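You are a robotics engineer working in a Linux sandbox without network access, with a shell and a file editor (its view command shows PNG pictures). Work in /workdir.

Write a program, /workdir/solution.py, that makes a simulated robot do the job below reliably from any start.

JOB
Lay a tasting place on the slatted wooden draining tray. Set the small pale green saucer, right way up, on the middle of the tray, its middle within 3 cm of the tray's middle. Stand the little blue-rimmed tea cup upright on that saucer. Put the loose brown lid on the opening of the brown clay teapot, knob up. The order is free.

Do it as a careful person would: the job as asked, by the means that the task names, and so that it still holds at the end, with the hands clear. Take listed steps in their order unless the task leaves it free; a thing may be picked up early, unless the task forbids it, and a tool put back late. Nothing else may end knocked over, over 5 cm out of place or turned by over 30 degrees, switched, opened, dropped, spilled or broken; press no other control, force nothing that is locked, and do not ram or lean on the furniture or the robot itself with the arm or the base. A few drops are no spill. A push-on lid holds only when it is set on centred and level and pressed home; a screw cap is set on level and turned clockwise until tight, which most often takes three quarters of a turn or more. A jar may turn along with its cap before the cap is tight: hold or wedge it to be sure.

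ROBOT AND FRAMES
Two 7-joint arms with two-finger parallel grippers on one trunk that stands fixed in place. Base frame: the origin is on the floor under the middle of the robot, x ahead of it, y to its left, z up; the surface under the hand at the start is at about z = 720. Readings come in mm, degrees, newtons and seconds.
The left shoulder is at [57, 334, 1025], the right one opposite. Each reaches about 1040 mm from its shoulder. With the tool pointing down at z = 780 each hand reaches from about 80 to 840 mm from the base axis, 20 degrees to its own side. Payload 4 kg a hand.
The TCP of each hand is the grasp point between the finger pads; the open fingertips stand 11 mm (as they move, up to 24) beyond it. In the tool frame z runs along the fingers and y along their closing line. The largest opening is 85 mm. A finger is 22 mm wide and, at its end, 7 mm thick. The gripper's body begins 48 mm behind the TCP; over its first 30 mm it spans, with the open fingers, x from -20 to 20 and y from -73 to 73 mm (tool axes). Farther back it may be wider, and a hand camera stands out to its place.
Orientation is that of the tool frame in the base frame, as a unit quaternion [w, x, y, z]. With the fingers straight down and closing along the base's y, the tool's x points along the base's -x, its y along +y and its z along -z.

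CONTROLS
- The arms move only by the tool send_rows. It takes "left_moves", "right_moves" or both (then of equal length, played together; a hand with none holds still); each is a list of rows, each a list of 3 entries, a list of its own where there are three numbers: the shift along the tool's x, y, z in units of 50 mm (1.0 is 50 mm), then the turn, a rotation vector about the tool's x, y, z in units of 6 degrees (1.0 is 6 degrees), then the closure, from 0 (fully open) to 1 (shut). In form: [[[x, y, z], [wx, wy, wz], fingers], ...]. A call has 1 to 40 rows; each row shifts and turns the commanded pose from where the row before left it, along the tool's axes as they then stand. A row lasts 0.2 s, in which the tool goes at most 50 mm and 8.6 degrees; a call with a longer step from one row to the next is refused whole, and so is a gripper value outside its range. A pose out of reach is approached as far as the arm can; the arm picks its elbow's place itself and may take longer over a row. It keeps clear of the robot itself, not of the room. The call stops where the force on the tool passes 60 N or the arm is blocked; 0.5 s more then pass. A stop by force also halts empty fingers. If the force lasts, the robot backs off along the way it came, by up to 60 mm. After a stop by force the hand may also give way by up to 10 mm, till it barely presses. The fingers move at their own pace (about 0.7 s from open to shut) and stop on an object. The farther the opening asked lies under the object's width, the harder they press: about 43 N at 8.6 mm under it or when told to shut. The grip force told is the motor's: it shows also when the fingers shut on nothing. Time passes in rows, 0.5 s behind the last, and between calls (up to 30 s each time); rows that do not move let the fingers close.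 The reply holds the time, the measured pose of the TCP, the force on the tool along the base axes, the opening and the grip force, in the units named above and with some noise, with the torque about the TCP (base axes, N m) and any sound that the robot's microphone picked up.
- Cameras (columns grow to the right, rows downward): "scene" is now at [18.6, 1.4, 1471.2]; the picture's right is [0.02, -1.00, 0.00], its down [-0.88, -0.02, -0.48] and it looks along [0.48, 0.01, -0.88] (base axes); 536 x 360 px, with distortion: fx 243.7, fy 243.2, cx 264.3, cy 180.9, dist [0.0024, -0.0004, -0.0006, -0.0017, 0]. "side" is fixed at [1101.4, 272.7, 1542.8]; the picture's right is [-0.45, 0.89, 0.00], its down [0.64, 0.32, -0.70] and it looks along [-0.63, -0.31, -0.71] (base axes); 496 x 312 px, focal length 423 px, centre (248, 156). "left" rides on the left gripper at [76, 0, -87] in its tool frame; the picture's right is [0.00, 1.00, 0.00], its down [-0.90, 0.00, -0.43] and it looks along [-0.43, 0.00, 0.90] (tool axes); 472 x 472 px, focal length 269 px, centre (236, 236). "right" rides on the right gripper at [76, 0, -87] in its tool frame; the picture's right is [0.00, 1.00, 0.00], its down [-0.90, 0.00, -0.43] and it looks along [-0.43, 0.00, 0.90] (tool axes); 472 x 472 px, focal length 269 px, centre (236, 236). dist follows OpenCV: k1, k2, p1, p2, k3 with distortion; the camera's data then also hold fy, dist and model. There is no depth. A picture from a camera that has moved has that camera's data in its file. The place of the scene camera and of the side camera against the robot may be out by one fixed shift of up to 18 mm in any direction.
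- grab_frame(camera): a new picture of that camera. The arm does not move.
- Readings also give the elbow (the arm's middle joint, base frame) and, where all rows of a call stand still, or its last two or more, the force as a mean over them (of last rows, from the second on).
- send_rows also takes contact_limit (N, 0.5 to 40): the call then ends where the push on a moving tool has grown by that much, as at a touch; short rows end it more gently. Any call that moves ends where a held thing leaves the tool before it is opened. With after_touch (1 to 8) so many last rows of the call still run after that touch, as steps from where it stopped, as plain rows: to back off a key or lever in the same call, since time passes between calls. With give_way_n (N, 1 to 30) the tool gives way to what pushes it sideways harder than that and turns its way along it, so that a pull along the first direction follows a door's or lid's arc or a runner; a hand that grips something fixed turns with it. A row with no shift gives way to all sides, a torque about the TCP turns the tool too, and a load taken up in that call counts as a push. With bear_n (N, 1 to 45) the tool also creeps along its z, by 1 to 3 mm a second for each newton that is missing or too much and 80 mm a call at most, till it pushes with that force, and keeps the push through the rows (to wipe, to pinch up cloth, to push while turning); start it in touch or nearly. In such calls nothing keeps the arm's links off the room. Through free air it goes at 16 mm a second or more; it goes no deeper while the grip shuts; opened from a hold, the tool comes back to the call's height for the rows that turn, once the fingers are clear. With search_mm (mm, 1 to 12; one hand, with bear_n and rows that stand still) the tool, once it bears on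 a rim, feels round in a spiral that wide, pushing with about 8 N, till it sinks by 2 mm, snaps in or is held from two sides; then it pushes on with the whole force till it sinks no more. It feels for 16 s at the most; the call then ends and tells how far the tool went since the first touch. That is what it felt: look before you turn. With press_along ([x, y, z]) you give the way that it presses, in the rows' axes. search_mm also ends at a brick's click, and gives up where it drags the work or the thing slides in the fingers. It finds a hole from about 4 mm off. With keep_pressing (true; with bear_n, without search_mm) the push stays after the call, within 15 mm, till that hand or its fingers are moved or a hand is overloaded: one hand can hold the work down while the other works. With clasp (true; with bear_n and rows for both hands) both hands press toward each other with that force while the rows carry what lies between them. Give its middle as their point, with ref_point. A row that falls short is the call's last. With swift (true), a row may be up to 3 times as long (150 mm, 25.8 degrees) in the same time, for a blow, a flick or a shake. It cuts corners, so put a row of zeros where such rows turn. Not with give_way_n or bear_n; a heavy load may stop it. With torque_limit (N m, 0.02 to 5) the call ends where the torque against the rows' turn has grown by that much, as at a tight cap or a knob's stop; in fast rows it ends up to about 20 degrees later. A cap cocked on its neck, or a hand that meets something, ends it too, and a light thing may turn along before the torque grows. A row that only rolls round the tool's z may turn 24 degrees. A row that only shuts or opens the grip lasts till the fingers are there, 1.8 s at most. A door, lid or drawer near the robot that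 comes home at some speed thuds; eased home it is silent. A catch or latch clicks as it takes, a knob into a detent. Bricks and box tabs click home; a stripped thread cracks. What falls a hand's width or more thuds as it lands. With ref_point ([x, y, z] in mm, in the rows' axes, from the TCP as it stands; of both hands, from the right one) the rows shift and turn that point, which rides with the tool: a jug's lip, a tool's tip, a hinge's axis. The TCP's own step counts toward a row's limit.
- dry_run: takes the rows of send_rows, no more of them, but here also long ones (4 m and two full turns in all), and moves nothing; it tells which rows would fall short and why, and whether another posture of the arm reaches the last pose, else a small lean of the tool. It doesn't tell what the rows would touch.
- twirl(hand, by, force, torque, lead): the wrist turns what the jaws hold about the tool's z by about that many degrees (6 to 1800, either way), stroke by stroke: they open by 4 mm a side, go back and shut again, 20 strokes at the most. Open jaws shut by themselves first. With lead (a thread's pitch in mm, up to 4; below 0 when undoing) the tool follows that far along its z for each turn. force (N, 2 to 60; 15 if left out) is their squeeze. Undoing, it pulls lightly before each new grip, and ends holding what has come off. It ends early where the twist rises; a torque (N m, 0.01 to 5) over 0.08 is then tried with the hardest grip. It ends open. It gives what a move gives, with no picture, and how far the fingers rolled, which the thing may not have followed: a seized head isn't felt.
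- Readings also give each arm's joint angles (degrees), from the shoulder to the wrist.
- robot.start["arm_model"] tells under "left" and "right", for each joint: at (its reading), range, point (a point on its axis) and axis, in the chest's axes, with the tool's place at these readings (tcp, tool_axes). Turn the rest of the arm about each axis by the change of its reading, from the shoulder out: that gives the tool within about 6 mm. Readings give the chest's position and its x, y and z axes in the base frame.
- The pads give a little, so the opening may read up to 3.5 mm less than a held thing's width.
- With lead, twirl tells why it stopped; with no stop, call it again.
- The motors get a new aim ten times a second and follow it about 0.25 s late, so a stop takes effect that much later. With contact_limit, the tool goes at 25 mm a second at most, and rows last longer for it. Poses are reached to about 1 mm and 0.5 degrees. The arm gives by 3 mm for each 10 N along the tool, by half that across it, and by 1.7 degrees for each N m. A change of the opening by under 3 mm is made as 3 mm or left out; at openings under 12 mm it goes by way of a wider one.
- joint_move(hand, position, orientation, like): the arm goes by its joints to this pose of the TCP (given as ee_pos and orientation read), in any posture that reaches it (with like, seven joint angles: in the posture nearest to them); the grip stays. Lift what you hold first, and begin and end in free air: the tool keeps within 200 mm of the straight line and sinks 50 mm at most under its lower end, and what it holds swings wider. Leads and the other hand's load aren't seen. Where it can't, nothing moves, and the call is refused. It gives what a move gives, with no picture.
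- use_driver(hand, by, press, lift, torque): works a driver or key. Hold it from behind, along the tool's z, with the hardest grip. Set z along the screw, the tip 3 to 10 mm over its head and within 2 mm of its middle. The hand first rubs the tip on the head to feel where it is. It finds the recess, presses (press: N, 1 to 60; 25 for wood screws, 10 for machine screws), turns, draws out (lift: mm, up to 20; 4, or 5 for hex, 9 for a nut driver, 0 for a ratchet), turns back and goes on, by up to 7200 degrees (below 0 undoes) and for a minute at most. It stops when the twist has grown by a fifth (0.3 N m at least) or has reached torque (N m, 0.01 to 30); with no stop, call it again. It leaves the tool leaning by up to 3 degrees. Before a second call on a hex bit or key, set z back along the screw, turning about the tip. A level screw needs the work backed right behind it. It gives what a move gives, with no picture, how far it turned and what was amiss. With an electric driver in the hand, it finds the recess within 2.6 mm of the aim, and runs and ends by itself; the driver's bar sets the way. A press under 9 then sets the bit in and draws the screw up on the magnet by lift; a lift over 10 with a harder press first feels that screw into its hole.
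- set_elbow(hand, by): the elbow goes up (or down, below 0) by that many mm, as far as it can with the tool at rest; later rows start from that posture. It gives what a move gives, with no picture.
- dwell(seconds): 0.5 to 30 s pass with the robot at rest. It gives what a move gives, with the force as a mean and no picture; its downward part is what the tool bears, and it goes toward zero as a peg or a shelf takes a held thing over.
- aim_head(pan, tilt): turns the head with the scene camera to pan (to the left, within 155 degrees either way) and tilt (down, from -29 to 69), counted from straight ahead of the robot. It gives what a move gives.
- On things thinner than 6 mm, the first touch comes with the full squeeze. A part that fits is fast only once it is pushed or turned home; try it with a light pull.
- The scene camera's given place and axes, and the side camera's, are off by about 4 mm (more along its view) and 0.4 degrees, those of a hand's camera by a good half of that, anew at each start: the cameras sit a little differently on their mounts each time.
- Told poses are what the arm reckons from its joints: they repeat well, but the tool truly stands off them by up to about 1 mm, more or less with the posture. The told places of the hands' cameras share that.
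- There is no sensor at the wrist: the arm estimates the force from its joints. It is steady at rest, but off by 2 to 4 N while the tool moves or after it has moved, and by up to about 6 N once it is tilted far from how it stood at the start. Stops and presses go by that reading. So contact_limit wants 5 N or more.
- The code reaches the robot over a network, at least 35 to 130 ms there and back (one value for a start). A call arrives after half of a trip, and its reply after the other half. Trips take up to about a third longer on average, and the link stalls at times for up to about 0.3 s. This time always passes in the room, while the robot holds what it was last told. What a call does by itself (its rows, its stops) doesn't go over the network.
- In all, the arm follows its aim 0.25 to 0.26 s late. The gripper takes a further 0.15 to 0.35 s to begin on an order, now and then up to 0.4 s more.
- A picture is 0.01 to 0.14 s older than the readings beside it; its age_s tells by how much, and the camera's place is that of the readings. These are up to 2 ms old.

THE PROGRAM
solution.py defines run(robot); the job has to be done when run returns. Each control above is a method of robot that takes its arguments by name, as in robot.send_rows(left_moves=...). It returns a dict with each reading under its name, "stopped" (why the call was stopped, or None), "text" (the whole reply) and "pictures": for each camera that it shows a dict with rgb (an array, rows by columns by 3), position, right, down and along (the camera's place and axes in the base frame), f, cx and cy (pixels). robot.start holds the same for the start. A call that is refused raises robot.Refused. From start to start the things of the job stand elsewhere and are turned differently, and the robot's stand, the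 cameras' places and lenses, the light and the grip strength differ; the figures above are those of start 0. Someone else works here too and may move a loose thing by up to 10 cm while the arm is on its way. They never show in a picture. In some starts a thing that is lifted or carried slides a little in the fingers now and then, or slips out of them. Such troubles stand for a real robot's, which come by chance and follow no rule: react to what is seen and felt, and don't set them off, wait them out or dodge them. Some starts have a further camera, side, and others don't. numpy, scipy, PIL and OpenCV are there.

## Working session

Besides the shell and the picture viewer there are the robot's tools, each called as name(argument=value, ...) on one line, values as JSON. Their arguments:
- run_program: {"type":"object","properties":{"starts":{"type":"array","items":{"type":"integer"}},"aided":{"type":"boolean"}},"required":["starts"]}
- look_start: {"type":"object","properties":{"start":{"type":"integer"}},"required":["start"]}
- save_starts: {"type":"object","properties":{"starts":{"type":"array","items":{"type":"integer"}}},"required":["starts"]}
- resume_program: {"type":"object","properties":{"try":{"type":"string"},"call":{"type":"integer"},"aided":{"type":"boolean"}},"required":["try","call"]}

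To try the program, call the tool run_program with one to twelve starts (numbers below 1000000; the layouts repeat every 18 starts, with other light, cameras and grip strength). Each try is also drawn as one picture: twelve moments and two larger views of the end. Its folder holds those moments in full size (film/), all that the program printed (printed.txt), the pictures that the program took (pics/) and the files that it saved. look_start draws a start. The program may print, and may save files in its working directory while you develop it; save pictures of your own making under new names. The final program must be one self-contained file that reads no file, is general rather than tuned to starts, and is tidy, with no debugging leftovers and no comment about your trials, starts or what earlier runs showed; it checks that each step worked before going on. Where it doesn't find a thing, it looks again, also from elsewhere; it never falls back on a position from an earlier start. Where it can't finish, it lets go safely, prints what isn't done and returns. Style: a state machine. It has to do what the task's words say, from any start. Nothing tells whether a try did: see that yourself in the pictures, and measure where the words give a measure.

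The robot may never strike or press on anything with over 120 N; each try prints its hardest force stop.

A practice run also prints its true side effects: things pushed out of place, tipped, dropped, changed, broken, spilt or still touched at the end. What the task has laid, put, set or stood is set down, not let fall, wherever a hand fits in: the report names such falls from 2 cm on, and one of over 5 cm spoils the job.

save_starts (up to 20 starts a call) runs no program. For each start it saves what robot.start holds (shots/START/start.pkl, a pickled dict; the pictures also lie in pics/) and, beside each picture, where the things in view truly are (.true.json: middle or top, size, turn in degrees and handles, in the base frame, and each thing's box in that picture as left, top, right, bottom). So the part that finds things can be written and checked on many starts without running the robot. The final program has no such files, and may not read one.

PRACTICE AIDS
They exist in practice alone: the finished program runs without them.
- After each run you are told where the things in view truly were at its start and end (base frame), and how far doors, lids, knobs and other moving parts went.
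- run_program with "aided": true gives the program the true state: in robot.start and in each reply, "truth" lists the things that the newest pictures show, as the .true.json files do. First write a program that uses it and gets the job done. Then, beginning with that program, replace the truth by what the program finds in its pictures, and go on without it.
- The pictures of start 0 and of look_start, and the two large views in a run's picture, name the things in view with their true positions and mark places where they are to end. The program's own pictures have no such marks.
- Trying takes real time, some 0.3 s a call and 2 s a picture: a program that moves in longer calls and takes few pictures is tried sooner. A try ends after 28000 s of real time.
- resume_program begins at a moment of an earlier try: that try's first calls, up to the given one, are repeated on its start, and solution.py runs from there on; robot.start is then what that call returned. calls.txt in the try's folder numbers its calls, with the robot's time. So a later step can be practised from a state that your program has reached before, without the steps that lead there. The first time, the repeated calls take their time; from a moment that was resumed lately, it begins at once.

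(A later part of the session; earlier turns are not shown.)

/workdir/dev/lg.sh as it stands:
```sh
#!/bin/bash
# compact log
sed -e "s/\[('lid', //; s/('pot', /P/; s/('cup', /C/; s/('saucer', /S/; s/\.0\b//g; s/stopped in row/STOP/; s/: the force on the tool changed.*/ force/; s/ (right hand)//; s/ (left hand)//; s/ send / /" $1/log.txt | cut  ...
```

run_program(starts=[200,201,202,203,204,205,206,207,208,209,210,211], aided=true)

```text
start 200: the program ran to its end; ended at 171 s after 87 calls; force stops 0; side effects: none; picture: runs/018_start200/film.png
truly, at the start (base frame, mm): saucer middle [578.0, -127.0, 726.0], turned 7.0 degrees; slatted tea tray top top [826.0, -50.0, 755.0], turned -90.0 degrees; tea cup middle [496.0, 95.0, 741.0], turned -144.0 degrees; teapot lid middle [602.0, 102.0, 740.0], turned -10.0 degrees; clay teapot middle [485.0, 355.0, 760.0], turned 159.0 degrees
truly, at the end (base frame, mm): saucer middle [817.0, -51.0, 761.0], turned 47.0 degrees; slatted tea tray top top [826.0, -50.0, 755.0], turned -90.0 degrees; tea cup middle [817.0, -50.0, 788.0], turned -169.0 degrees; teapot lid middle [482.0, 357.0, 809.0], turned 17.0 degrees; clay teapot middle [485.0, 355.0, 760.0], turned 159.0 degrees; tea cloth middle [612.0, -571.0, 723.0], its own corners [[464.0, -450.0, 723.0], [488.0, -709.0, 724.0], [750.0, -689.0, 724.0], [726.0, -430.0, 726.0]], 100% lying open

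start 201: the program ran to its end; ended at 173 s after 97 calls; force stops 0; side effects: none; picture: runs/018_start201/film.png
truly, at the start (base frame, mm): saucer middle [449.0, -335.0, 726.0], turned 99.0 degrees; slatted tea tray top top [700.0, -231.0, 755.0], turned -90.0 degrees; tea cup middle [471.0, -452.0, 741.0], turned 96.0 degrees; teapot lid middle [471.0, -75.0, 740.0], turned 10.0 degrees; clay teapot middle [495.0, 321.0, 760.0], turned -94.0 degrees; slatted tea tray middle [700.0, -231.0, 737.0], turned -90.0 degrees; tea cloth middle [562.0, -671.0, 723.0], its own corners [[414.0, -550.0, 723.0], [438.0, -809.0, 724.0], [700.0, -789.0, 724.0], [676.0, -530.0, 726.0]], 100% lying open; leaf dish middle [780.0, 139.0, 738.0], turned -90.0 degrees
truly, at the end (base frame, mm): saucer middle [694.0, -229.0, 761.0], turned 150.0 degrees; slatted tea tray top top [700.0, -231.0, 755.0], turned -90.0 degrees; tea cup middle [695.0, -228.0, 788.0], turned 46.0 degrees; teapot lid middle [494.0, 318.0, 809.0], turned 46.0 degrees; clay teapot middle [495.0, 321.0, 760.0], turned -94.0 degrees; tea cloth middle [562.0, -671.0, 723.0], its own corners [[414.0, -550.0, 723.0], [438.0, -809.0, 724.0], [700.0, -789.0, 724.0], [676.0, -530.0, 726.0]], 100% lying open
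PICK_LID: the lid is not where it was

start 202: the program ran to its end; ended at 178 s after 86 calls; force stops 0; side effects: none; picture: runs/018_start202/film.png
truly, at the start (base frame, mm): saucer middle [638.0, -403.0, 726.0], turned 28.0 degrees; slatted tea tray top top [746.0, -100.0, 755.0], turned -90.0 degrees; tea cup middle [406.0, -122.0, 741.0], turned -158.0 degrees; teapot lid middle [429.0, 46.0, 740.0], turned 83.0 degrees; clay teapot middle [608.0, 341.0, 760.0], turned -139.0 degrees; leaf dish middle [826.0, 270.0, 738.0], turned -90.0 degrees; slatted tea tray middle [746.0, -100.0, 737.0], turned -90.0 degrees
truly, at the end (base frame, mm): saucer middle [737.0, -103.0, 761.0], turned -8.0 degrees; slatted tea tray top top [746.0, -100.0, 755.0], turned -90.0 degrees; tea cup middle [738.0, -103.0, 788.0], turned -168.0 degrees; teapot lid middle [606.0, 339.0, 809.0], turned 122.0 degrees; clay teapot middle [608.0, 341.0, 760.0], turned -139.0 degrees; tea cloth middle [562.0, -621.0, 723.0], its own corners [[414.0, -500.0, 723.0], [438.0, -759.0, 724.0], [700.0, -739.0, 724.0], [676.0, -480.0, 726.0]], 100% lying open

start 203: the program ran to its end; ended at 169 s after 83 calls; force stops 0; side effects: none; picture: runs/018_start203/film.png
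truly, at the start (base frame, mm): saucer middle [412.0, -270.0, 726.0], turned 61.0 degrees; slatted tea tray top top [700.0, 6.0, 755.0], turned -90.0 degrees; tea cup middle [509.0, -49.0, 741.0], turned -172.0 degrees; teapot lid middle [490.0, 217.0, 740.0], turned -26.0 degrees; clay teapot middle [441.0, 396.0, 760.0], turned 152.0 degrees; leaf dish middle [780.0, 376.0, 738.0], turned -90.0 degrees; slatted tea tray middle [700.0, 6.0, 737.0], turned -90.0 degrees
truly, at the end (base frame, mm): saucer middle [697.0, 5.0, 761.0], turned 31.0 degrees; slatted tea tray top top [700.0, 6.0, 755.0], turned -90.0 degrees; tea cup middle [697.0, 6.0, 788.0], turned -162.0 degrees; teapot lid middle [437.0, 397.0, 809.0], turned -2.0 degrees; clay teapot middle [441.0, 396.0, 760.0], turned 152.0 degrees; tea cloth middle [562.0, -571.0, 723.0], its own corners [[414.0, -450.0, 723.0], [438.0, -709.0, 724.0], [700.0, -689.0, 724.0], [676.0, -430.0, 726.0]], 100% lying open

start 204: the program ran to its end; ended at 221 s after 101 calls; force stops 0; side effects: none; picture: runs/018_start204/film.png
truly, at the start (base frame, mm): saucer middle [494.0, -316.0, 726.0], turned -24.0 degrees; slatted tea tray top top [787.0, -50.0, 755.0], turned -90.0 degrees; tea cup middle [487.0, -86.0, 741.0], turned -34.0 degrees; teapot lid middle [487.0, 271.0, 740.0], turned -95.0 degrees; clay teapot middle [729.0, 421.0, 760.0], turned -88.0 degrees; leaf dish middle [867.0, 320.0, 738.0], turned -90.0 degrees; slatted tea tray middle [787.0, -50.0, 737.0], turned -90.0 degrees
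truly, at the end (base frame, mm): saucer middle [778.0, -49.0, 761.0], turned -78.0 degrees; slatted tea tray top top [787.0, -50.0, 755.0], turned -90.0 degrees; tea cup middle [780.0, -50.0, 788.0], turned -13.0 degrees; teapot lid middle [729.0, 418.0, 809.0], turned -76.0 degrees; clay teapot middle [729.0, 421.0, 760.0], turned -88.0 degrees; tea cloth middle [612.0, -571.0, 723.0], its own corners [[464.0, -450.0, 723.0], [488.0, -709.0, 724.0], [750.0, -689.0, 724.0], [726.0, -430.0, 726.0]], 100% lying open

start 205: the program ran to its end; ended at 191 s after 99 calls; force stops 0; side effects: none; picture: runs/018_start205/film.png
truly, at the start (base frame, mm): saucer middle [447.0, -379.0, 726.0], turned -84.0 degrees; slatted tea tray top top [742.0, -150.0, 755.0], turned -90.0 degrees; tea cup middle [446.0, -55.0, 741.0], turned 113.0 degrees; teapot lid middle [416.0, 184.0, 740.0], turned 148.0 degrees; clay teapot middle [583.0, 278.0, 760.0], turned -59.0 degrees; slatted tea tray middle [742.0, -150.0, 737.0], turned -90.0 degrees; leaf dish middle [822.0, 220.0, 738.0], turned -90.0 degrees
truly, at the end (base frame, mm): saucer middle [736.0, -142.0, 761.0], turned -140.0 degrees; slatted tea tray top top [742.0, -150.0, 755.0], turned -90.0 degrees; tea cup middle [736.0, -141.0, 788.0], turned 93.0 degrees; teapot lid middle [583.0, 275.0, 809.0], turned 160.0 degrees; clay teapot middle [583.0, 278.0, 760.0], turned -59.0 degrees; tea cloth middle [562.0, -671.0, 723.0], its own corners [[414.0, -550.0, 723.0], [438.0, -809.0, 724.0], [700.0, -788.0, 724.0], [676.0, -530.0, 726.0]], 100% lying open
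PICK_SAUCER: the fingertip does not meet the table beside the saucer

start 206: the program ran to its end; ended at 196 s after 98 calls; force stops 0; side effects: none; picture: runs/018_start206/film.png
truly, at the start (base frame, mm): saucer middle [450.0, -294.0, 726.0], turned -42.0 degrees; slatted tea tray top top [739.0, -100.0, 755.0], turned -90.0 degrees; tea cup middle [496.0, 101.0, 741.0], turned -12.0 degrees; teapot lid middle [512.0, 6.0, 740.0], turned 86.0 degrees; clay teapot middle [461.0, 268.0, 760.0], turned -136.0 degrees; slatted tea tray middle [739.0, -100.0, 737.0], turned -90.0 degrees; leaf dish middle [819.0, 270.0, 738.0], turned -90.0 degrees
truly, at the end (base frame, mm): saucer middle [730.0, -100.0, 761.0], turned 31.0 degrees; slatted tea tray top top [739.0, -100.0, 755.0], turned -90.0 degrees; tea cup middle [731.0, -100.0, 788.0], turned -51.0 degrees; teapot lid middle [458.0, 265.0, 809.0], turned 99.0 degrees; clay teapot middle [461.0, 268.0, 760.0], turned -136.0 degrees; tea cloth middle [562.0, -621.0, 723.0], its own corners [[414.0, -500.0, 723.0], [438.0, -759.0, 724.0], [700.0, -739.0, 724.0], [676.0, -480.0, 726.0]], 100% lying open
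PICK_LID: the lid is not where it was

start 207: the program ran to its end; ended at 209 s after 103 calls; force stops 0; side effects: none; picture: runs/018_start207/film.png
truly, at the start (base frame, mm): saucer middle [487.0, -222.0, 726.0], turned -171.0 degrees; slatted tea tray top top [759.0, -50.0, 755.0], turned -90.0 degrees; tea cup middle [474.0, -25.0, 741.0], turned -156.0 degrees; teapot lid middle [389.0, 182.0, 740.0], turned 163.0 degrees; clay teapot middle [561.0, 444.0, 760.0], turned 16.0 degrees
truly, at the end (base frame, mm): saucer middle [752.0, -43.0, 761.0], turned -127.0 degrees; slatted tea tray top top [759.0, -50.0, 755.0], turned -90.0 degrees; tea cup middle [752.0, -45.0, 788.0], turned -141.0 degrees; teapot lid middle [562.0, 445.0, 809.0], turned -152.0 degrees; clay teapot middle [561.0, 444.0, 760.0], turned 16.0 degrees; tea cloth middle [562.0, -571.0, 723.0], its own corners [[414.0, -450.0, 723.0], [438.0, -709.0, 724.0], [700.0, -688.0, 724.0], [676.0, -430.0, 726.0]], 100% lying open
PICK_LID: the lid is not where it was

start 208: the program ran to its end; ended at 182 s after 85 calls; force stops 0; side effects: none; picture: runs/018_start208/film.png
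truly, at the start (base frame, mm): saucer middle [488.0, -379.0, 726.0], turned -7.0 degrees; slatted tea tray top top [754.0, -100.0, 755.0], turned -90.0 degrees; tea cup middle [400.0, 106.0, 741.0], turned -30.0 degrees; teapot lid middle [552.0, -99.0, 740.0], turned -148.0 degrees; clay teapot middle [461.0, 282.0, 760.0], turned 104.0 degrees; slatted tea tray middle [754.0, -100.0, 737.0], turned -90.0 degrees; slop bowl middle [840.0, -500.0, 760.0], turned -90.0 degrees; leaf dish middle [834.0, 270.0, 738.0], turned -90.0 degrees; tea cloth middle [562.0, -621.0, 723.0], its own corners [[414.0, -500.0, 723.0], [438.0, -759.0, 724.0], [700.0, -738.0, 724.0], [676.0, -480.0, 726.0]], 100% lying open
truly, at the end (base frame, mm): saucer middle [754.0, -107.0, 761.0], turned 100.0 degrees; slatted tea tray top top [754.0, -100.0, 755.0], turned -90.0 degrees; tea cup middle [755.0, -106.0, 788.0], turned -63.0 degrees; teapot lid middle [459.0, 284.0, 809.0], turned -114.0 degrees; clay teapot middle [461.0, 282.0, 760.0], turned 104.0 degrees; tea cloth middle [562.0, -621.0, 723.0], its own corners [[414.0, -500.0, 723.0], [438.0, -759.0, 724.0], [700.0, -738.0, 724.0], [676.0, -480.0, 726.0]], 100% lying open

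start 209: the program ran to its end; ended at 163 s after 92 calls; force stops 0; side effects: none; picture: runs/018_start209/film.png
truly, at the start (base frame, mm): saucer middle [405.0, -198.0, 726.0], turned -70.0 degrees; slatted tea tray top top [700.0, -29.0, 755.0], turned -90.0 degrees; tea cup middle [384.0, 3.0, 741.0], turned 76.0 degrees; teapot lid middle [483.0, 164.0, 740.0], turned -52.0 degrees; clay teapot middle [568.0, 400.0, 760.0], turned -166.0 degrees; slatted tea tray middle [700.0, -29.0, 737.0], turned -90.0 degrees; leaf dish middle [780.0, 341.0, 738.0], turned -90.0 degrees
truly, at the end (base frame, mm): saucer middle [694.0, -22.0, 761.0], turned 16.0 degrees; slatted tea tray top top [700.0, -29.0, 755.0], turned -90.0 degrees; tea cup middle [694.0, -22.0, 788.0], turned 90.0 degrees; teapot lid middle [564.0, 400.0, 809.0], turned -22.0 degrees; clay teapot middle [568.0, 400.0, 760.0], turned -166.0 degrees; tea cloth middle [562.0, -621.0, 723.0], its own corners [[414.0, -500.0, 723.0], [438.0, -759.0, 724.0], [700.0, -738.0, 724.0], [676.0, -480.0, 726.0]], 100% lying open
PICK_CUP: the cup is not where it was

start 210: the program ran to its end; ended at 286 s after 149 calls; force stops 0; side effects: none; picture: runs/018_start210/film.png
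truly, at the start (base frame, mm): saucer middle [434.0, -320.0, 726.0], turned 34.0 degrees; slatted tea tray top top [700.0, -84.0, 755.0], turned -90.0 degrees; tea cup middle [375.0, 17.0, 741.0], turned -92.0 degrees; teapot lid middle [388.0, 176.0, 740.0], turned -55.0 degrees; clay teapot middle [644.0, 293.0, 760.0], turned 95.0 degrees; slatted tea tray middle [700.0, -84.0, 737.0], turned -90.0 degrees; leaf dish middle [780.0, 286.0, 738.0], turned -90.0 degrees
truly, at the end (base frame, mm): saucer middle [696.0, -84.0, 761.0], turned 27.0 degrees; slatted tea tray top top [702.0, -82.0, 755.0], turned -90.0 degrees; tea cup middle [696.0, -83.0, 788.0], turned -89.0 degrees; teapot lid middle [643.0, 295.0, 809.0], turned -34.0 degrees; clay teapot middle [644.0, 293.0, 760.0], turned 95.0 degrees; tea cloth middle [562.0, -671.0, 723.0], its own corners [[414.0, -550.0, 723.0], [438.0, -809.0, 724.0], [700.0, -788.0, 724.0], [676.0, -530.0, 726.0]], 100% lying open
PICK_SAUCER: the saucer is not in the fingers
LAY_SAUCER: stopped in row 13 (right hand): the held thing left the tool; the commanded pose is now the measured one
PICK_SAUCER: stopped in row 13 (right hand): the held thing left the tool; the commanded pose is now the measured one
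PICK_SAUCER: the fingertip does not meet the table beside the saucer

start 211: the program ran to its end; ended at 428 s after 261 calls; force stops 0; side effects: saucer green tipped; picture: runs/018_start211/film.png
truly, at the start (base frame, mm): saucer middle [465.0, -206.0, 726.0], turned -10.0 degrees; slatted tea tray top top [700.0, -8.0, 755.0], turned -90.0 degrees; tea cup middle [391.0, -7.0, 741.0], turned -137.0 degrees; teapot lid middle [498.0, 154.0, 740.0], turned -72.0 degrees; clay teapot middle [557.0, 331.0, 760.0], turned -172.0 degrees; leaf dish middle [780.0, 362.0, 738.0], turned -90.0 degrees
truly, at the end (base frame, mm): saucer middle [566.0, -109.0, 769.0], turned 107.0 degrees; slatted tea tray top top [707.0, -8.0, 755.0], turned -89.0 degrees; tea cup middle [391.0, -7.0, 741.0], turned -137.0 degrees; teapot lid middle [554.0, 332.0, 809.0], turned -45.0 degrees; clay teapot middle [557.0, 331.0, 760.0], turned -172.0 degrees; tea cloth middle [562.0, -571.0, 723.0], its own corners [[414.0, -450.0, 723.0], [438.0, -709.0, 724.0], [700.0, -689.0, 724.0], [676.0, -430.0, 726.0]], 100% lying open
SEAT_LID: stopped in row 5 (left hand): the held thing left the tool; the commanded pose is now the measured one
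PICK_SAUCER: the saucer is not in the fingers
LAY_SAUCER: stopped in row 7 (right hand): the held thing left the tool; the commanded pose is now the measured one
PICK_SAUCER: the left hand cannot reach that far
RECOVER: stopped in row 8 (left hand): the held thing left the tool; the commanded pose is now the measured one
PICK_SAUCER: the saucer is not to be seen
PICK_SAUCER: the saucer is not to be seen
PICK_SAUCER: the saucer is not to be seen
PICK_SAUCER: the saucer is not to be seen
PICK_SAUCER: the saucer is not to be seen
Not done: the saucer on the middle of the tray.
Not done: the cup on the saucer.
```

```bash
cd /workdir && dev/lg.sh runs/018_start211 170 | awk '/STATE pick_saucer/{f=1} f' | head -110
```

```text
STATE pick_saucer call 46
  47 left t77 [543.3, -9.7, 1035.2] F [-2, -1.6, 2.1] w 85.3 n 12 
  PIC 48 14_pick_saucer.pkl left ([554, 332, 809], 0)), P([557, 331, 760], 0)), C([391, -7, 741], 0)), S([465, -206, 726], 0))]
  TRAY Tray(middle=array([700.,  -5., 755.]), yaw=0) [700, -8, 737]
  SPOT saucer False [ 464.3 -206.5  720. ] ([465, -206, 726], 0) 
  VERIFY saucer False
  49 left t80 [431.7, -206.4, 909.8] F [0.7, -1.5, 2.1] w 85.3 n 9 
  PIC 50 15_pick_saucer.pkl left ([554, 332, 809], 0)), P([557, 331, 760], 0)), C([391, -7, 741], 0)), S([465, -206, 726], 0))]
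  SPOT saucer True [ 465.7 -204.7  720. ] ([465, -206, 726], 0) 
  51 left t85 [421.7, 470.8, 1041.5] F [0.4, -1.2, 1.8] w 85.3 n 20 
  LOAD saucer right roll -90 tilt 50 hd 93 42
  53 right t93 [469.2, -287, 819] F [4.4, -0.5, 0.4] w 19.4 n 31 
  54 right t94 [468.7, -277.7, 766.6] F [6, 1.1, 2.1] w 19.4 n 3 
  55 right t97 [469, -278, 747.9] F [4.4, -0.3, 2.5] w 19.4 n 15 STOP 13 force
  56 right t98 [469.2, -277.2, 747.7] F [5.3, -0.7, 2.7] w 19.4 n 1 
  PIC 57 16_pick_saucer.pkl right ([554, 332, 809], 0)), P([557, 331, 760], 0)), C([391, -7, 741], 0)), S([465, -206, 726], 0))]
  58 right t100 [467.7, -246.4, 748] F [5.3, -0.1, 0.7] w 19.4 n 10 
  59 right t102 [467.5, -246.2, 748.7] F [6.4, 0.8, 2.2] w 6.5 n 2 
  61 right t106 [464.9, -162.5, 836.7] F [2.7, -0.3, -0.6] w 3.2 n 14 
  62 right t107 [464.5, -162.9, 836.5] F [1.9, 0.7, 0.2] w 3.2 n 6 STOP 3 force
  63 right t108 [464.5, -162.9, 836.5] F [2.1, 0.7, -0.1] w 14 n 2 
  64 right t109 [464.6, -163.8, 818.7] F [2, 0.9, -0.3] w 14 n 5 
  65 right t111 [464.5, -163.8, 818.7] F [2.2, 1, -0.5] w 0 n 2 
PRINT PICK_SAUCER: the saucer is not in the fingers
STATE recover call 65
  66 right t112 [464.5, -163.8, 818.7] F [2, 0.8, -0.4] w 20.2 n 2 
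  67 right t114 [464.6, -163.6, 859.1] F [3.8, -0.8, -0.2] w 20.2 n 4 
STATE decide call 67
STATE pick_saucer call 67
  VERIFY saucer False
  68 right t121 [438.9, -188.9, 907.4] F [0.5, 2.1, -3.2] w 85.3 n 33 
  PIC 69 17_pick_saucer.pkl right ([554, 332, 809], 0)), P([557, 331, 760], 0)), C([391, -7, 741], 0)), S([462, -193, 726], 0))]
  SPOT saucer True [ 462.3 -193.9  720. ] ([462, -193, 726], 0) 
  dry right hand would fall short: row 4, 5, 6, 7, 8 (row 4: the arm would meet the robot's body; short by 23 mm and 28 degrees; another posture of the arm reaches the la
  dry right hand would fall short: row 4, 5, 6, 7, 8 (row 4: the arm would meet the robot's body; short by 23 mm and 28 degrees; another posture of the arm reaches the la
  dry right hand would fall short: row 4, 5, 6, 7, 8 (row 4: the arm would meet the robot's body; short by 23 mm and 28 degrees; another posture of the arm reaches the la
  LOAD saucer right roll -90 tilt 50 hd 94 42
  74 right t130 [468.2, -275.5, 819] F [4.1, 1.1, 1.3] w 20.2 n 36 
  75 right t131 [467.6, -266.8, 766.9] F [7, 1.5, 2] w 20.2 n 3 
  76 right t134 [467.9, -267.6, 747.8] F [4.9, 3.6, 2.5] w 19.4 n 16 STOP 13 force
  77 right t135 [466.7, -266.2, 748.2] F [5.2, 2.5, 0.6] w 20.2 n 1 
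  PIC 78 18_pick_saucer.pkl right ([554, 332, 809], 0)), P([557, 331, 760], 0)), C([391, -7, 741], 0)), S([462, -193, 726], 0))]
  79 right t137 [465.9, -236.1, 747.9] F [5.9, -1.2, 3] w 20.2 n 10 
  80 right t139 [465.7, -236, 748.3] F [5.8, 0.9, 2.9] w 6.8 n 2 
  82 right t142 [459.8, -154.2, 835.8] F [3.6, 0.4, -0.3] w 4.3 n 13 
  83 right t143 [459.9, -154.2, 833.7] F [2.9, 0.9, 0] w 4.3 n 6 STOP 4 force
  84 right t145 [459.9, -154.2, 833.7] F [2.9, 1.1, -0.4] w 14 n 2 
  85 right t146 [458.7, -154.3, 815.5] F [-0.6, 0.7, -0.3] w 14 n 5 
  86 right t148 [458.7, -154.3, 815.4] F [-0.6, 0.7, -0.3] w 10.8 n 2 
  87 right t151 [464.6, -221.7, 782.7] F [4.7, 1.3, 0.4] w 10.8 n 14 
STATE lay_saucer call 87
  88 right t153 [463.8, -222.1, 846.2] F [5.7, 1.5, -0.2] w 10.8 n 7 
  89 right t155 [571.9, -124.9, 846.6] F [4.8, -0.1, 0.9] w 0 n 12 STOP 7: the held thing left the tool; the commanded pose is now the measured 
PRINT LAY_SAUCER: STOP 7: the held thing left the tool; the commanded pose is now the measured one
STATE recover call 89
  90 right t156 [571.9, -125.2, 846.6] F [4.4, -0.4, 0.5] w 20.2 n 2 
  91 right t158 [558.9, -153.3, 872.1] F [3.3, 1.9, -0.1] w 20.2 n 5 
STATE decide call 91
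STATE pick_saucer call 91
  VERIFY saucer False
  92 right t164 [560.3, -81, 944.5] F [1.2, 0.4, -1.4] w 85.3 n 26 
  PIC 93 19_pick_saucer.pkl right ([554, 332, 809], 0)), P([557, 331, 760], 0)), C([391, -7, 741], 0)), S([509, -110, 726], 0))]
  SPOT saucer True [ 509.5 -109.8  720. ] ([509, -110, 726], 0) 
  94 right t165 [476.8, -110, 909.1] F [1.9, 0.2, -2.3] w 85.3 n 5 
  PIC 95 20_pick_saucer.pkl right ([554, 332, 809], 0)), P([557, 331, 760], 0)), C([391, -7, 741], 0)), S([509, -110, 726], 0))]
  SPOT saucer True [ 509.  -109.8  720. ] ([509, -110, 726], 0) 
  96 right t168 [420.2, -469.3, 1041.2] F [1.3, 2.4, 0.2] w 85.3 n 12 
  LOAD saucer left roll 90 tilt 50 hd 1 -28
  98 left t175 [425.7, -110.2, 818] F [0.8, -1.5, 1.8] w 20.5 n 19 
  99 left t176 [436.2, -110.7, 766.9] F [0.9, -1.3, 0.9] w 20.5 n 3 
  100 left t179 [436.7, -110.9, 748.3] F [0.6, -1.2, 1.9] w 20.2 n 16 STOP 14 force
  101 left t180 [436.4, -111, 748.3] F [0.8, -2.2, 1.7] w 20.5 n 1 
  PIC 102 21_pick_saucer.pkl left ([554, 332, 809], 0)), P([557, 331, 760], 0)), C([391, -7, 741], 0)), S([509, -110, 726], 0))]
  103 left t182 [466, -108.9, 748.4] F [0.6, -0.9, 1.1] w 20.5 n 10 
  104 left t184 [466.7, -110.5, 753] F [0.3, -0.5, 6.6] w 12.2 n 2 
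  106 left t187 [549.5, -109.5, 835.3] F [-1.5, -0.1, 2.4] w 4.7 n 13 
PRINT PICK_SAUCER: the left hand cannot reach that far
STATE recover call 106
  107 left t189 [550.9, -108.1, 846] F [0.6, -1.8, 1.7] w 0 n 8 STOP 8: the held thing left the tool; the commanded pose is now the measured o
PRINT RECOVER: STOP 8: the held thing left the tool; the commanded pose is now the measured one
  108 left t191 [550.9, -108, 845.9] F [0.6, -1.8, 1.7] w 20.2 n 2 
  109 left t192 [520.3, -108.4, 871.7] F [2.1, -2.9, 0.1] w 20.2 n 5 
STATE decide call 109
STATE pick_saucer call 109
  VERIFY saucer False
  110 left t196 [566.5, -107.3, 943.5] F [-0.5, -1.2, -0.1] w 85.3 n 16 
  PIC 111 22_pick_saucer.pkl left ([554, 332, 809], 0)), P([557, 331, 760], 0)), C([391, -7, 741], 0)), S([566, -109, 769], 107))]
  SPOT saucer False None ([566, -109, 769], 107) 
  112 left t198 [567.8, -100.1, 1039.3] F [-0.3, -2.3, 3.6] w 85.3 n 5 
  PIC 113 23_pick_saucer.pkl left ([554, 332, 809], 0)), P([557, 331, 760], 0)), C([391, -7, 741], 0)), S([566, -109, 769], 107))]
  114 left t202 [420.6, 470.4, 1039.9] F [-1.2, -1.2, 0.2] w 85.3 n 17 
  115 right t204 [367.3, -250.1, 1039.1] F [2, 0.6, -3.7] w 85.3 n 8 
  PIC 116 24_pick_saucer.pkl right ([554, 332, 809], 0)), P([557, 331, 760], 0)), C([391, -7, 741], 0)), S([566, -109, 769], 107))]
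  117 right t206 [420, -471.3, 1039.6] F [2.1, 0.2, -1.9] w 85.3 n 8 
  118 left t208 [368.2, 250, 1039.7] F [0.1, -0.6, 1] w 85.3 n 8 
  PIC 119 25_pick_saucer.pkl left ([554, 332, 809], 0)), P([557, 331, 760], 0)), C([391, -7, 741], 0)), S([566, -109, 769], 107))]
  SPOT saucer False None ([566, -109, 769], 107) 
  120 left t211 [588.2, 300.6, 1038.3] F [0.2, -2.2, 1.3] w 85.3 n 8 
  PIC 121 26_pick_saucer.pkl left ([554, 332, 809], 0)), P([557, 331, 760], 0)), C([391, -7, 741], 0)), S([566, -109, 769], 107))]
  122 left t213 [426.6, 469.4, 1038.6] F [1.3, -3, 1.9] w 85.3 n 8 
  PIC 123 27_pick_saucer.pkl left ([554, 332, 809], 0)), P([557, 331, 760], 0)), C([391, -7, 741], 0)), S([566, -109, 769], 107))]
  124 left t217 [328.3, 29.3, 1038.3] F [1.2, -0.2, 0.6] w 85.3 n 14 
  PIC 125 28_pick_saucer.pkl left ([554, 332, 809], 0)), P([557, 331, 760], 0)), C([391, -7, 741], 0)), S([566, -109, 769], 107))]
  126 left t220 [421.4, 469.9, 1040.4] F [-1, -3, 2.5] w 85.3 n 14 
  127 right t222 [427.5, -470, 1039] F [2.1, 0.7, -2.2] w 85.3 n 4 
  PIC 128 29_pick_saucer.pkl right ([554, 332, 809], 0)), P([557, 331, 760], 0)), C([391, -7, 741], 0)), S([566, -109, 769], 107))]
  129 right t224 [628.4, -299.9, 1038.4] F [1.3, 1.8, -1.4] w 85.3 n 9 
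  PIC 130 30_pick_saucer.pkl right ([554, 332, 809], 0)), P([557, 331, 760], 0)), C([391, -7, 741], 0)), S([566, -109, 769], 107))]
  SPOT saucer True [925.2 477.4 720. ] ([566, -109, 769], 107) 
  131 right t227 [418.9, -469.4, 1039.6] F [3, -0.2, -2.3] w 85.3 n 9 
```

View /workdir/runs/018_start211/film.png

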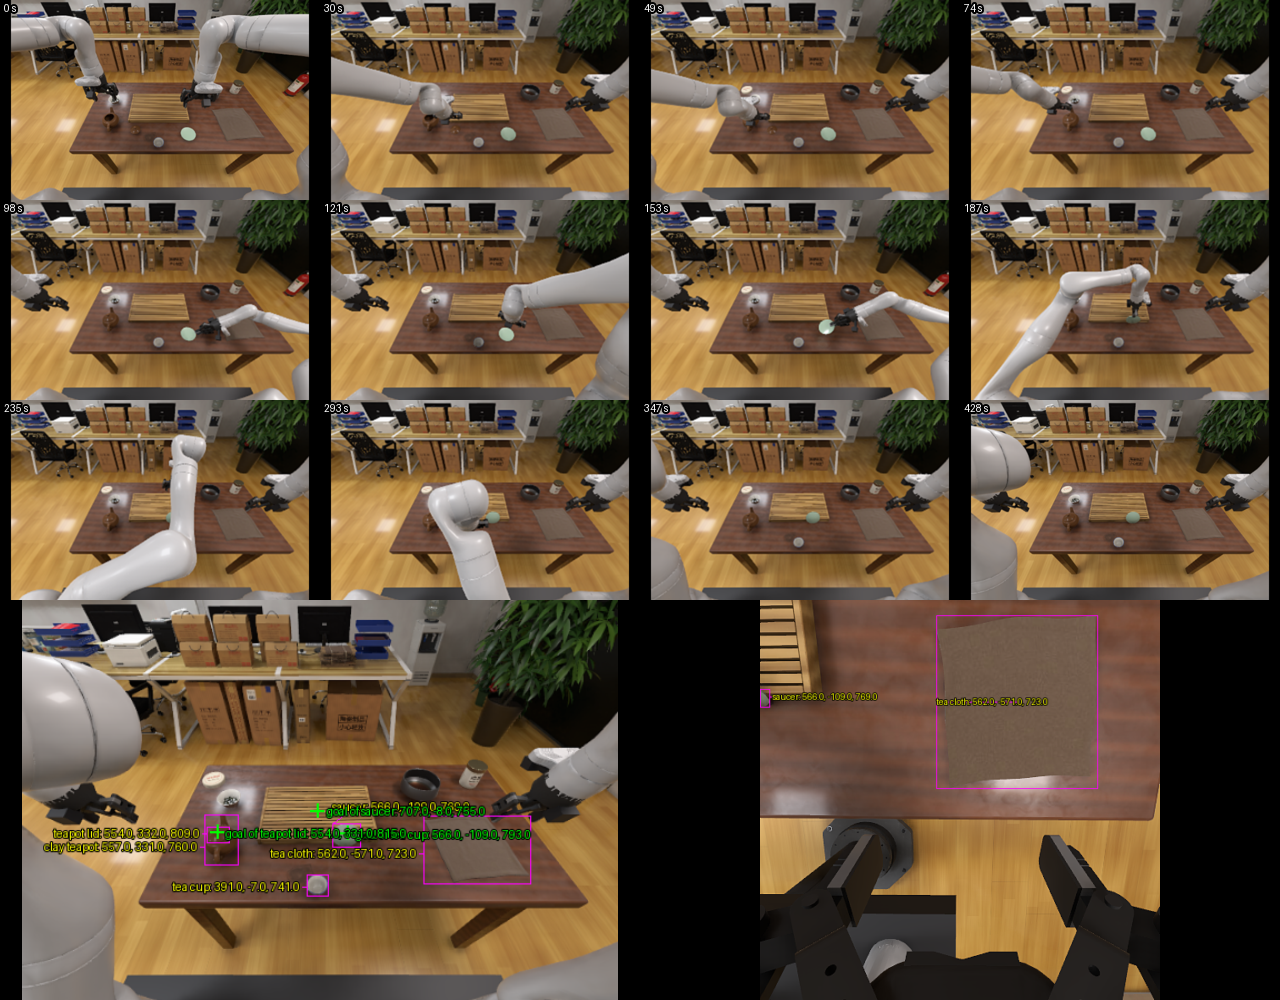

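```bash
cd /workdir && dev/lg.sh runs/018_start210 150 | awk '/STATE pick_saucer/{f=1} f' | grep -v "PIC\|VERIFY\|TRAY\|decide" | head -95; echo; dev/lg.sh runs/018_start205 170 | awk '/STATE pick_saucer/{f=1} f' | head -30
```

```text
STATE pick_saucer call 31
  32 left t68 [547.9, -81, 1033.4] F [-3, 0.6, -0.5] w 85.2 n 12 
  SPOT saucer False [ 437.5 -318.   720. ] ([434, -320, 726], 0) 
  34 left t71 [409.7, -301.1, 908.7] F [-2.1, -0.5, -0.9] w 85.2 n 10 
  SPOT saucer True [ 434.7 -320.5  720. ] ([434, -320, 726], 0) 
  36 left t76 [420.5, 470.3, 1039.5] F [-1.8, -1.1, -0.7] w 85.2 n 22 
  LOAD saucer right roll -90 tilt 50 hd -73 -9
  38 right t80 [410.5, -241.8, 817.9] F [-0.2, 1.4, -0.5] w 20.4 n 11 
  39 right t81 [413.1, -250.9, 768] F [0.7, 0.7, 3.1] w 20.4 n 3 
  40 right t84 [412.7, -250.7, 748.4] F [-1, 2.7, 7] w 20.1 n 16 STOP 13 force
  41 right t85 [413.7, -250.3, 748.6] F [-0.6, 3.5, 5.4] w 20.4 n 1 
  43 right t88 [422.7, -280.4, 748.6] F [1.3, 3.8, -0.6] w 20.4 n 11 
  44 right t90 [421.9, -280.3, 748.9] F [1.3, 2.6, 2.6] w 6.5 n 2 
  46 right t94 [446, -358.8, 837.9] F [-3.8, 6, 16.3] w 0 n 14 
STATE recover call 46
  47 right t95 [445.8, -360.3, 836] F [1, 1.1, 0.4] w 20.1 n 2 
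  48 right t96 [445.6, -360.1, 876.2] F [-1.3, -0.7, -1.4] w 20.1 n 5 
STATE pick_saucer call 48
  49 right t100 [419.3, -293.8, 908.8] F [3.1, 0.5, 1.4] w 84.8 n 14 
  SPOT saucer True [ 434.4 -352.3  720. ] ([432, -350, 726], 0) 
  LOAD saucer right roll -90 tilt 50 hd 72 51
  52 right t109 [409.4, -430.5, 818.8] F [-1.5, 0.7, 0.9] w 19.6 n 37 
  53 right t110 [411.5, -421.9, 766.8] F [-2.2, 2.4, 1.1] w 19.6 n 3 
  54 right t114 [411.6, -422.4, 747.3] F [-1.9, 2, 2.3] w 19.2 n 16 STOP 14 force
  55 right t115 [412.5, -421.9, 747.6] F [-3.3, -0.7, 3.2] w 19.6 n 1 
  57 right t118 [421.8, -392.5, 747.9] F [-2, 1.7, 0.7] w 19.6 n 11 
  58 right t119 [421.6, -392.4, 748.3] F [-1.3, 1.9, 2.9] w 6.5 n 2 
  60 right t122 [447.2, -313.2, 834.7] F [-2.1, -0.1, 1.4] w 4.4 n 13 
  61 right t124 [447.3, -313.5, 833.5] F [-2.5, 1.4, 2.5] w 4.4 n 5 STOP 4 force
  62 right t125 [447.3, -313.6, 833.5] F [-2.2, 1.2, 2.1] w 13.9 n 2 
  63 right t126 [447, -313.8, 815.9] F [0.1, 0.8, 2.8] w 13.9 n 5 
  64 right t128 [447, -313.8, 815.7] F [0.4, 0.9, 2.3] w 10.9 n 2 
  65 right t131 [427.7, -378.7, 782.2] F [-1.3, 1.2, 0.4] w 10.9 n 12 
STATE lay_saucer call 65
  66 right t133 [426.6, -378.6, 846.2] F [-2.6, 1.1, -1.8] w 10.9 n 7 
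  67 right t136 [623, -173, 847.7] F [-1.9, -0.5, -2.5] w 0 n 15 STOP 13: the held thing left the tool; the commanded pose is now the measured
PRINT LAY_SAUCER: STOP 13: the held thing left the tool; the commanded pose is now the measured one
STATE recover call 67
  68 right t137 [622.7, -173, 847.8] F [-2, 0.1, -1.9] w 20.1 n 2 
  69 right t139 [604.8, -198.7, 873.3] F [-1.2, 2, -0.2] w 20.1 n 4 
STATE pick_saucer call 69
  70 right t144 [618.2, -132.8, 944.7] F [0.6, 1, 0.1] w 85.2 n 24 
  SPOT saucer True [ 583.6 -178.1  755. ] ([581, -179, 761], 0) 
  72 right t146 [552, -178.6, 943.7] F [0.5, -0.6, -0.1] w 85.2 n 5 
  SPOT saucer True [ 584.1 -178.   755. ] ([581, -179, 761], 0) 
  LOAD saucer right roll -90 tilt 50 hd 61 36
  75 right t153 [544.1, -249.5, 853.3] F [-1.5, 1.4, 2.2] w 20.1 n 25 
  76 right t154 [548.8, -242.8, 800.9] F [-1, 1, 1] w 20.1 n 3 
  77 right t158 [549, -241.2, 780.8] F [-3.2, 2.8, 1.7] w 20.1 n 15 STOP 14 force
  78 right t158 [549.5, -242.9, 781.1] F [-1.2, 2.4, 1.1] w 20.1 n 1 
  80 right t161 [555.4, -233.9, 782.3] F [-2.6, 1, 3.2] w 20.1 n 11 STOP 6 force
  81 right t161 [555.1, -233.5, 782.2] F [-1.1, 0.5, 1.5] w 20.1 n 1 
  82 right t163 [563.9, -216.5, 782.8] F [-3.1, -1.8, 4.1] w 20.1 n 7 
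  83 right t165 [563.6, -214.9, 782.3] F [-1.6, 2, 1.8] w 6.8 n 2 
  85 right t168 [598.4, -154.4, 865.3] F [-1.4, 1, -0.7] w 0 n 14 STOP 13: the held thing left the tool; the commanded pose is now the measured
STATE recover call 85
  86 right t170 [598.1, -154.4, 865.3] F [-0.2, 0.6, -0.3] w 20.1 n 2 
  87 right t171 [596.5, -158.2, 905.7] F [-1.6, 0.7, -0.8] w 20.1 n 4 
STATE pick_saucer call 87
  88 right t177 [552.2, -178, 943.4] F [0, 2, -0.8] w 85.2 n 24 
  SPOT saucer True [ 607.9 -135.7  755. ] ([604, -137, 761], 0) 
  90 right t179 [575.4, -135.1, 943.6] F [0.1, 1.1, 2.1] w 85.2 n 4 
  SPOT saucer True [ 607.5 -136.   755. ] ([604, -137, 761], 0) 
  LOAD saucer right roll -90 tilt 50 hd -25 6
  93 right t183 [532.4, -101.4, 853.7] F [0.7, 1.2, 1.3] w 20.1 n 13 
  94 right t185 [542.6, -105, 801.7] F [-0.7, 1.7, 2.1] w 20.1 n 3 
  95 right t188 [541.5, -104.8, 771.2] F [0.3, -0.4, 3.9] w 20.1 n 16 
STATE recover call 95
  96 right t190 [513.5, -91.2, 797.4] F [1.8, 1.8, 1.9] w 20.1 n 5 
STATE pick_saucer call 96
  97 right t194 [576.3, -136.1, 944.5] F [-2.6, 0.9, -0.4] w 85.2 n 15 
  SPOT saucer True [ 685.1 -181.7  755. ] ([682, -183, 761], 0) 
  99 right t195 [653.1, -181.1, 942.8] F [0, 0.9, 1.1] w 85.2 n 5 
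  SPOT saucer True [ 685.1 -181.4  755. ] ([682, -183, 761], 0) 
  LOAD saucer right roll -90 tilt 50 hd 44 36
  102 right t202 [624.9, -238.7, 853.1] F [-1.5, 1, 1.3] w 20.1 n 22 
  103 right t203 [633.1, -231.3, 802] F [-2.7, 0.8, 0] w 20.1 n 3 
  104 right t206 [632.3, -231, 782.8] F [-1.1, 2.6, 1.8] w 19.6 n 16 STOP 13 force
  105 right t207 [632.6, -232.3, 782.5] F [-1, 2, 1] w 20.1 n 1 
  107 right t210 [653.3, -210.5, 782.8] F [-1.8, -0.1, 0.5] w 20.1 n 11 
  108 right t211 [653.9, -211, 783.9] F [-2.7, 0.9, 2.2] w 5.6 n 2 
  110 right t215 [714, -152.6, 870.7] F [-0.7, 1.9, -0.9] w 4.1 n 14 
  111 right t216 [713.7, -152.5, 870.5] F [-0.9, 2.3, 0.1] w 4.1 n 5 STOP 4 force
  112 right t218 [714.9, -152.4, 870] F [-0.6, 2.9, -0.8] w 13.9 n 2 
  113 right t220 [713.1, -153.3, 852] F [1, -0.8, -0.6] w 13.9 n 5 
  114 right t221 [712.9, -153.8, 852.4] F [0.2, 0, -0.9] w 10 n 2 
  115 right t224 [663.6, -199.9, 818.8] F [-1.2, 1.2, 0.5] w 8.3 n 12 
STATE lay_saucer call 115
  116 right t225 [664.3, -201.1, 846.6] F [-1.4, 1.6, -1.7] w 8.3 n 3 
  117 right t227 [661.5, -112.1, 844.2] F [-1.1, 1.5, -0.3] w 8.3 n 4 
  118 right t233 [660.1, -112.9, 797] F [0.3, 2.2, 2.2] w 8 n 30 STOP 28 force
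  119 right t234 [660.2, -113, 797.1] F [-1.4, -0.3, 1.3] w 20.1 n 2 
  120 right t237 [632.3, -133.3, 785.3] F [-1, 1.5, -0.2] w 20.1 n 9 
  121 right t238 [631.6, -133.3, 845.7] F [-2.2, 0.2, -1.4] w 20.1 n 4 
  122 right t243 [542.1, -84.1, 1033.4] F [1.6, 0.4, -0.9] w 85.2 n 21 

STATE pick_saucer call 31
  32 left t66 [421.2, 469.8, 1040.6] F [-0.9, -0.1, -0.1] w 85.2 n 9 
  33 right t69 [587.9, -144.5, 1034.2] F [0.5, -0.2, 0.8] w 85.2 n 12 
  PIC 34 09_pick_saucer.pkl right ([583, 275, 809], 0)), P([583, 278, 760], 0)), C([446, -55, 741], 0)), S([447, -379, 726], 0))]
  TRAY Tray(middle=array([ 745., -145.,  755.]), yaw=0) [742, -150, 737]
  SPOT saucer False [ 448.5 -374.9  720. ] ([447, -379, 726], 0) 
  VERIFY saucer False
  35 right t72 [433.7, -403.7, 909.4] F [2.3, 0.7, 2.6] w 85.2 n 12 
  PIC 36 10_pick_saucer.pkl right ([583, 275, 809], 0)), P([583, 278, 760], 0)), C([446, -55, 741], 0)), S([447, -379, 726], 0))]
  SPOT saucer True [ 444.6 -375.5  720. ] ([447, -379, 726], 0) 
  LOAD saucer right roll -90 tilt 50 hd -81 0
  38 right t77 [432.3, -294.1, 818.4] F [1.7, 0.9, -1.2] w 20.4 n 16 
  39 right t78 [433, -303, 766.9] F [0.8, 1.7, -0.7] w 20.4 n 3 
  40 right t80 [432.9, -304.1, 760.2] F [1, 1.1, 1.6] w 19.9 n 16 STOP 7 force
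PRINT PICK_SAUCER: the fingertip does not meet the table beside the saucer
STATE recover call 40
  41 right t82 [428.1, -273.1, 785.4] F [3.7, 0.3, -1.2] w 20.4 n 4 
STATE decide call 41
STATE pick_saucer call 41
  42 right t85 [587.2, -144.3, 1034.7] F [0.7, 0.5, -0.7] w 85.2 n 12 
  PIC 43 11_pick_saucer.pkl right ([583, 275, 809], 0)), P([583, 278, 760], 0)), C([446, -55, 741], 0)), S([449, -325, 726], 0))]
  TRAY Tray(middle=array([ 745., -145.,  755.]), yaw=0) [742, -150, 737]
  SPOT saucer False [ 444.6 -375.5  720. ] ([449, -325, 726], 0) 
  VERIFY saucer False
  44 right t88 [427.2, -403.5, 909.6] F [1, 1.3, 2] w 85.2 n 12 
  PIC 45 12_pick_saucer.pkl right ([583, 275, 809], 0)), P([583, 278, 760], 0)), C([446, -55, 741], 0)), S([449, -325, 726], 0))]
  SPOT saucer True [ 446.7 -321.6  720. ] ([449, -325, 726], 0) 
  46 right t93 [430.9, -294.3, 908.8] F [1.7, 0.4, 0.5] w 85.2 n 21 
  PIC 47 13_pick_saucer.pkl right ([583, 275, 809], 0)), P([583, 278, 760], 0)), C([446, -55, 741], 0)), S([449, -325, 726], 0))]
  SPOT saucer True [ 451.8 -325.5  720. ] ([449, -325, 726], 0) 
```

```bash
cd /workdir && for s in 200 201 202 203 204 205 206 207 208 209; do echo == $s; dev/lg.sh runs/018_start$s 150 | awk '/LOAD saucer/{f=1} /STATE decide/{f=0} f' | grep -v "PIC\|VERIFY\|TRAY\|decide" | grep -o "LOAD.*\| w [0-9.]*\|STOP.*" | tr '\n' ' '; echo; done
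```

```text
== 200
LOAD saucer right roll -90 tilt 50 hd -23 20  w 20  w 20  w 19.6 STOP 13 force  w 20  w 20  w 6.8  w 4.4  w 4.4 STOP 4 force  w 14.1  w 14.1  w 10.3  w 10.3  w 10.3  w 10.3  w 10.3 STOP 30 force  w 19.6  w 19.6  w 19.6  w 85.1 
== 201
LOAD saucer right roll -90 tilt 50 hd -75 -21  w 19.5  w 19.5  w 19.2 STOP 14 force  w 19.5  w 19.5  w 6.8  w 4.4  w 4.4 STOP 3 force  w 14  w 14  w 10.9  w 10.9  w 10.4  w 10.4  w 10.4 STOP 29 force  w 20.3  w 20.3  w 20.3  w 85.3 
== 202
LOAD saucer right roll -90 tilt 50 hd 53 19  w 19.9  w 19.9  w 19.9 STOP 13 force  w 19.9  w 19.9  w 6.5  w 4.4  w 4.4 STOP 5 force  w 14.1  w 14.1  w 10.8  w 10.8  w 10.8  w 10.8  w 10.8 STOP 30 force  w 19.9  w 19.6  w 19.6  w 85.1 
== 203
LOAD saucer right roll -90 tilt 50 hd 85 58  w 19.5  w 19.5  w 19.1 STOP 13 force  w 19.5  w 19.5  w 6.7  w 4.4  w 4.4 STOP 4 force  w 14.1  w 14.1  w 10.7  w 10.7  w 10.7  w 10.7  w 10.7 STOP 28 force  w 19.9  w 19.9  w 19.9  w 85.3 
== 204
LOAD saucer right roll -90 tilt 50 hd 77 21  w 20  w 20  w 19.5 STOP 13 force  w 19.5  w 20  w 6.5  w 4.5  w 4.5 STOP 4 force  w 14  w 14  w 10.8  w 10.8  w 10.8  w 10.5  w 10.5 STOP 28 force  w 19.5  w 19.5  w 19.5  w 85.2 
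== 205
LOAD saucer right roll -90 tilt 50 hd -81 0  w 20.4  w 20.4  w 19.9 STOP 7 force  w 20.4 LOAD saucer right roll -90 tilt 50 hd 76 30  w 19.6  w 19.6  w 19.6 STOP 15 force  w 19.2  w 19.2 STOP 4 force  w 19.2  w 19.2 STOP 8 force  w 6.5  w 4  w 4 STOP 3 force  w 13.9  w 13.9  w 10  w 10  w 10  w 10  w 10 STOP 29 force  w 19.6  w 19.6  w 19.6  w 85.2 
== 206
LOAD saucer right roll -90 tilt 50 hd -69 4  w 20.5  w 20.5  w 20.5 STOP 12 force  w 20.1  w 20.5  w 6.5  w 4.3  w 4.3 STOP 4 force  w 13.9  w 13.9  w 10.8  w 10.8  w 10.8  w 10.8  w 10.8 STOP 30 force  w 20.1  w 20.1  w 20.1  w 85.2 
== 207
LOAD saucer right roll 90 tilt 50 hd -45 7  w 20  w 20  w 19.6 STOP 13 force  w 19.6  w 20  w 6.4  w 4.4  w 4.4 STOP 4 force  w 14.1  w 14.1  w 10.8  w 10.3  w 10.3  w 9.7  w 9.7 STOP 27 force  w 20  w 19.6  w 19.6  w 85.1 
== 208
LOAD saucer right roll -90 tilt 50 hd -81 18  w 19.9  w 19.5  w 19.5 STOP 14 force  w 19.5  w 19.9  w 6.6  w 4.3  w 4.3 STOP 2 force  w 14  w 14  w 10.5  w 10.5  w 10.5  w 10.5  w 10.5 STOP 29 force  w 19.5  w 19.5  w 19.5  w 85 
== 209
LOAD saucer left roll -90 tilt 50 hd -117 -29  w 20.4  w 20.4  w 20.4 STOP 13 force  w 20.4  w 20.4  w 6.7  w 4.5  w 4.5 STOP 5 force  w 14  w 14  w 10.9  w 10.9  w 10.9  w 10.9  w 10.9 STOP 29 force  w 19.9  w 19.6  w 19.6  w 85.1 
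```

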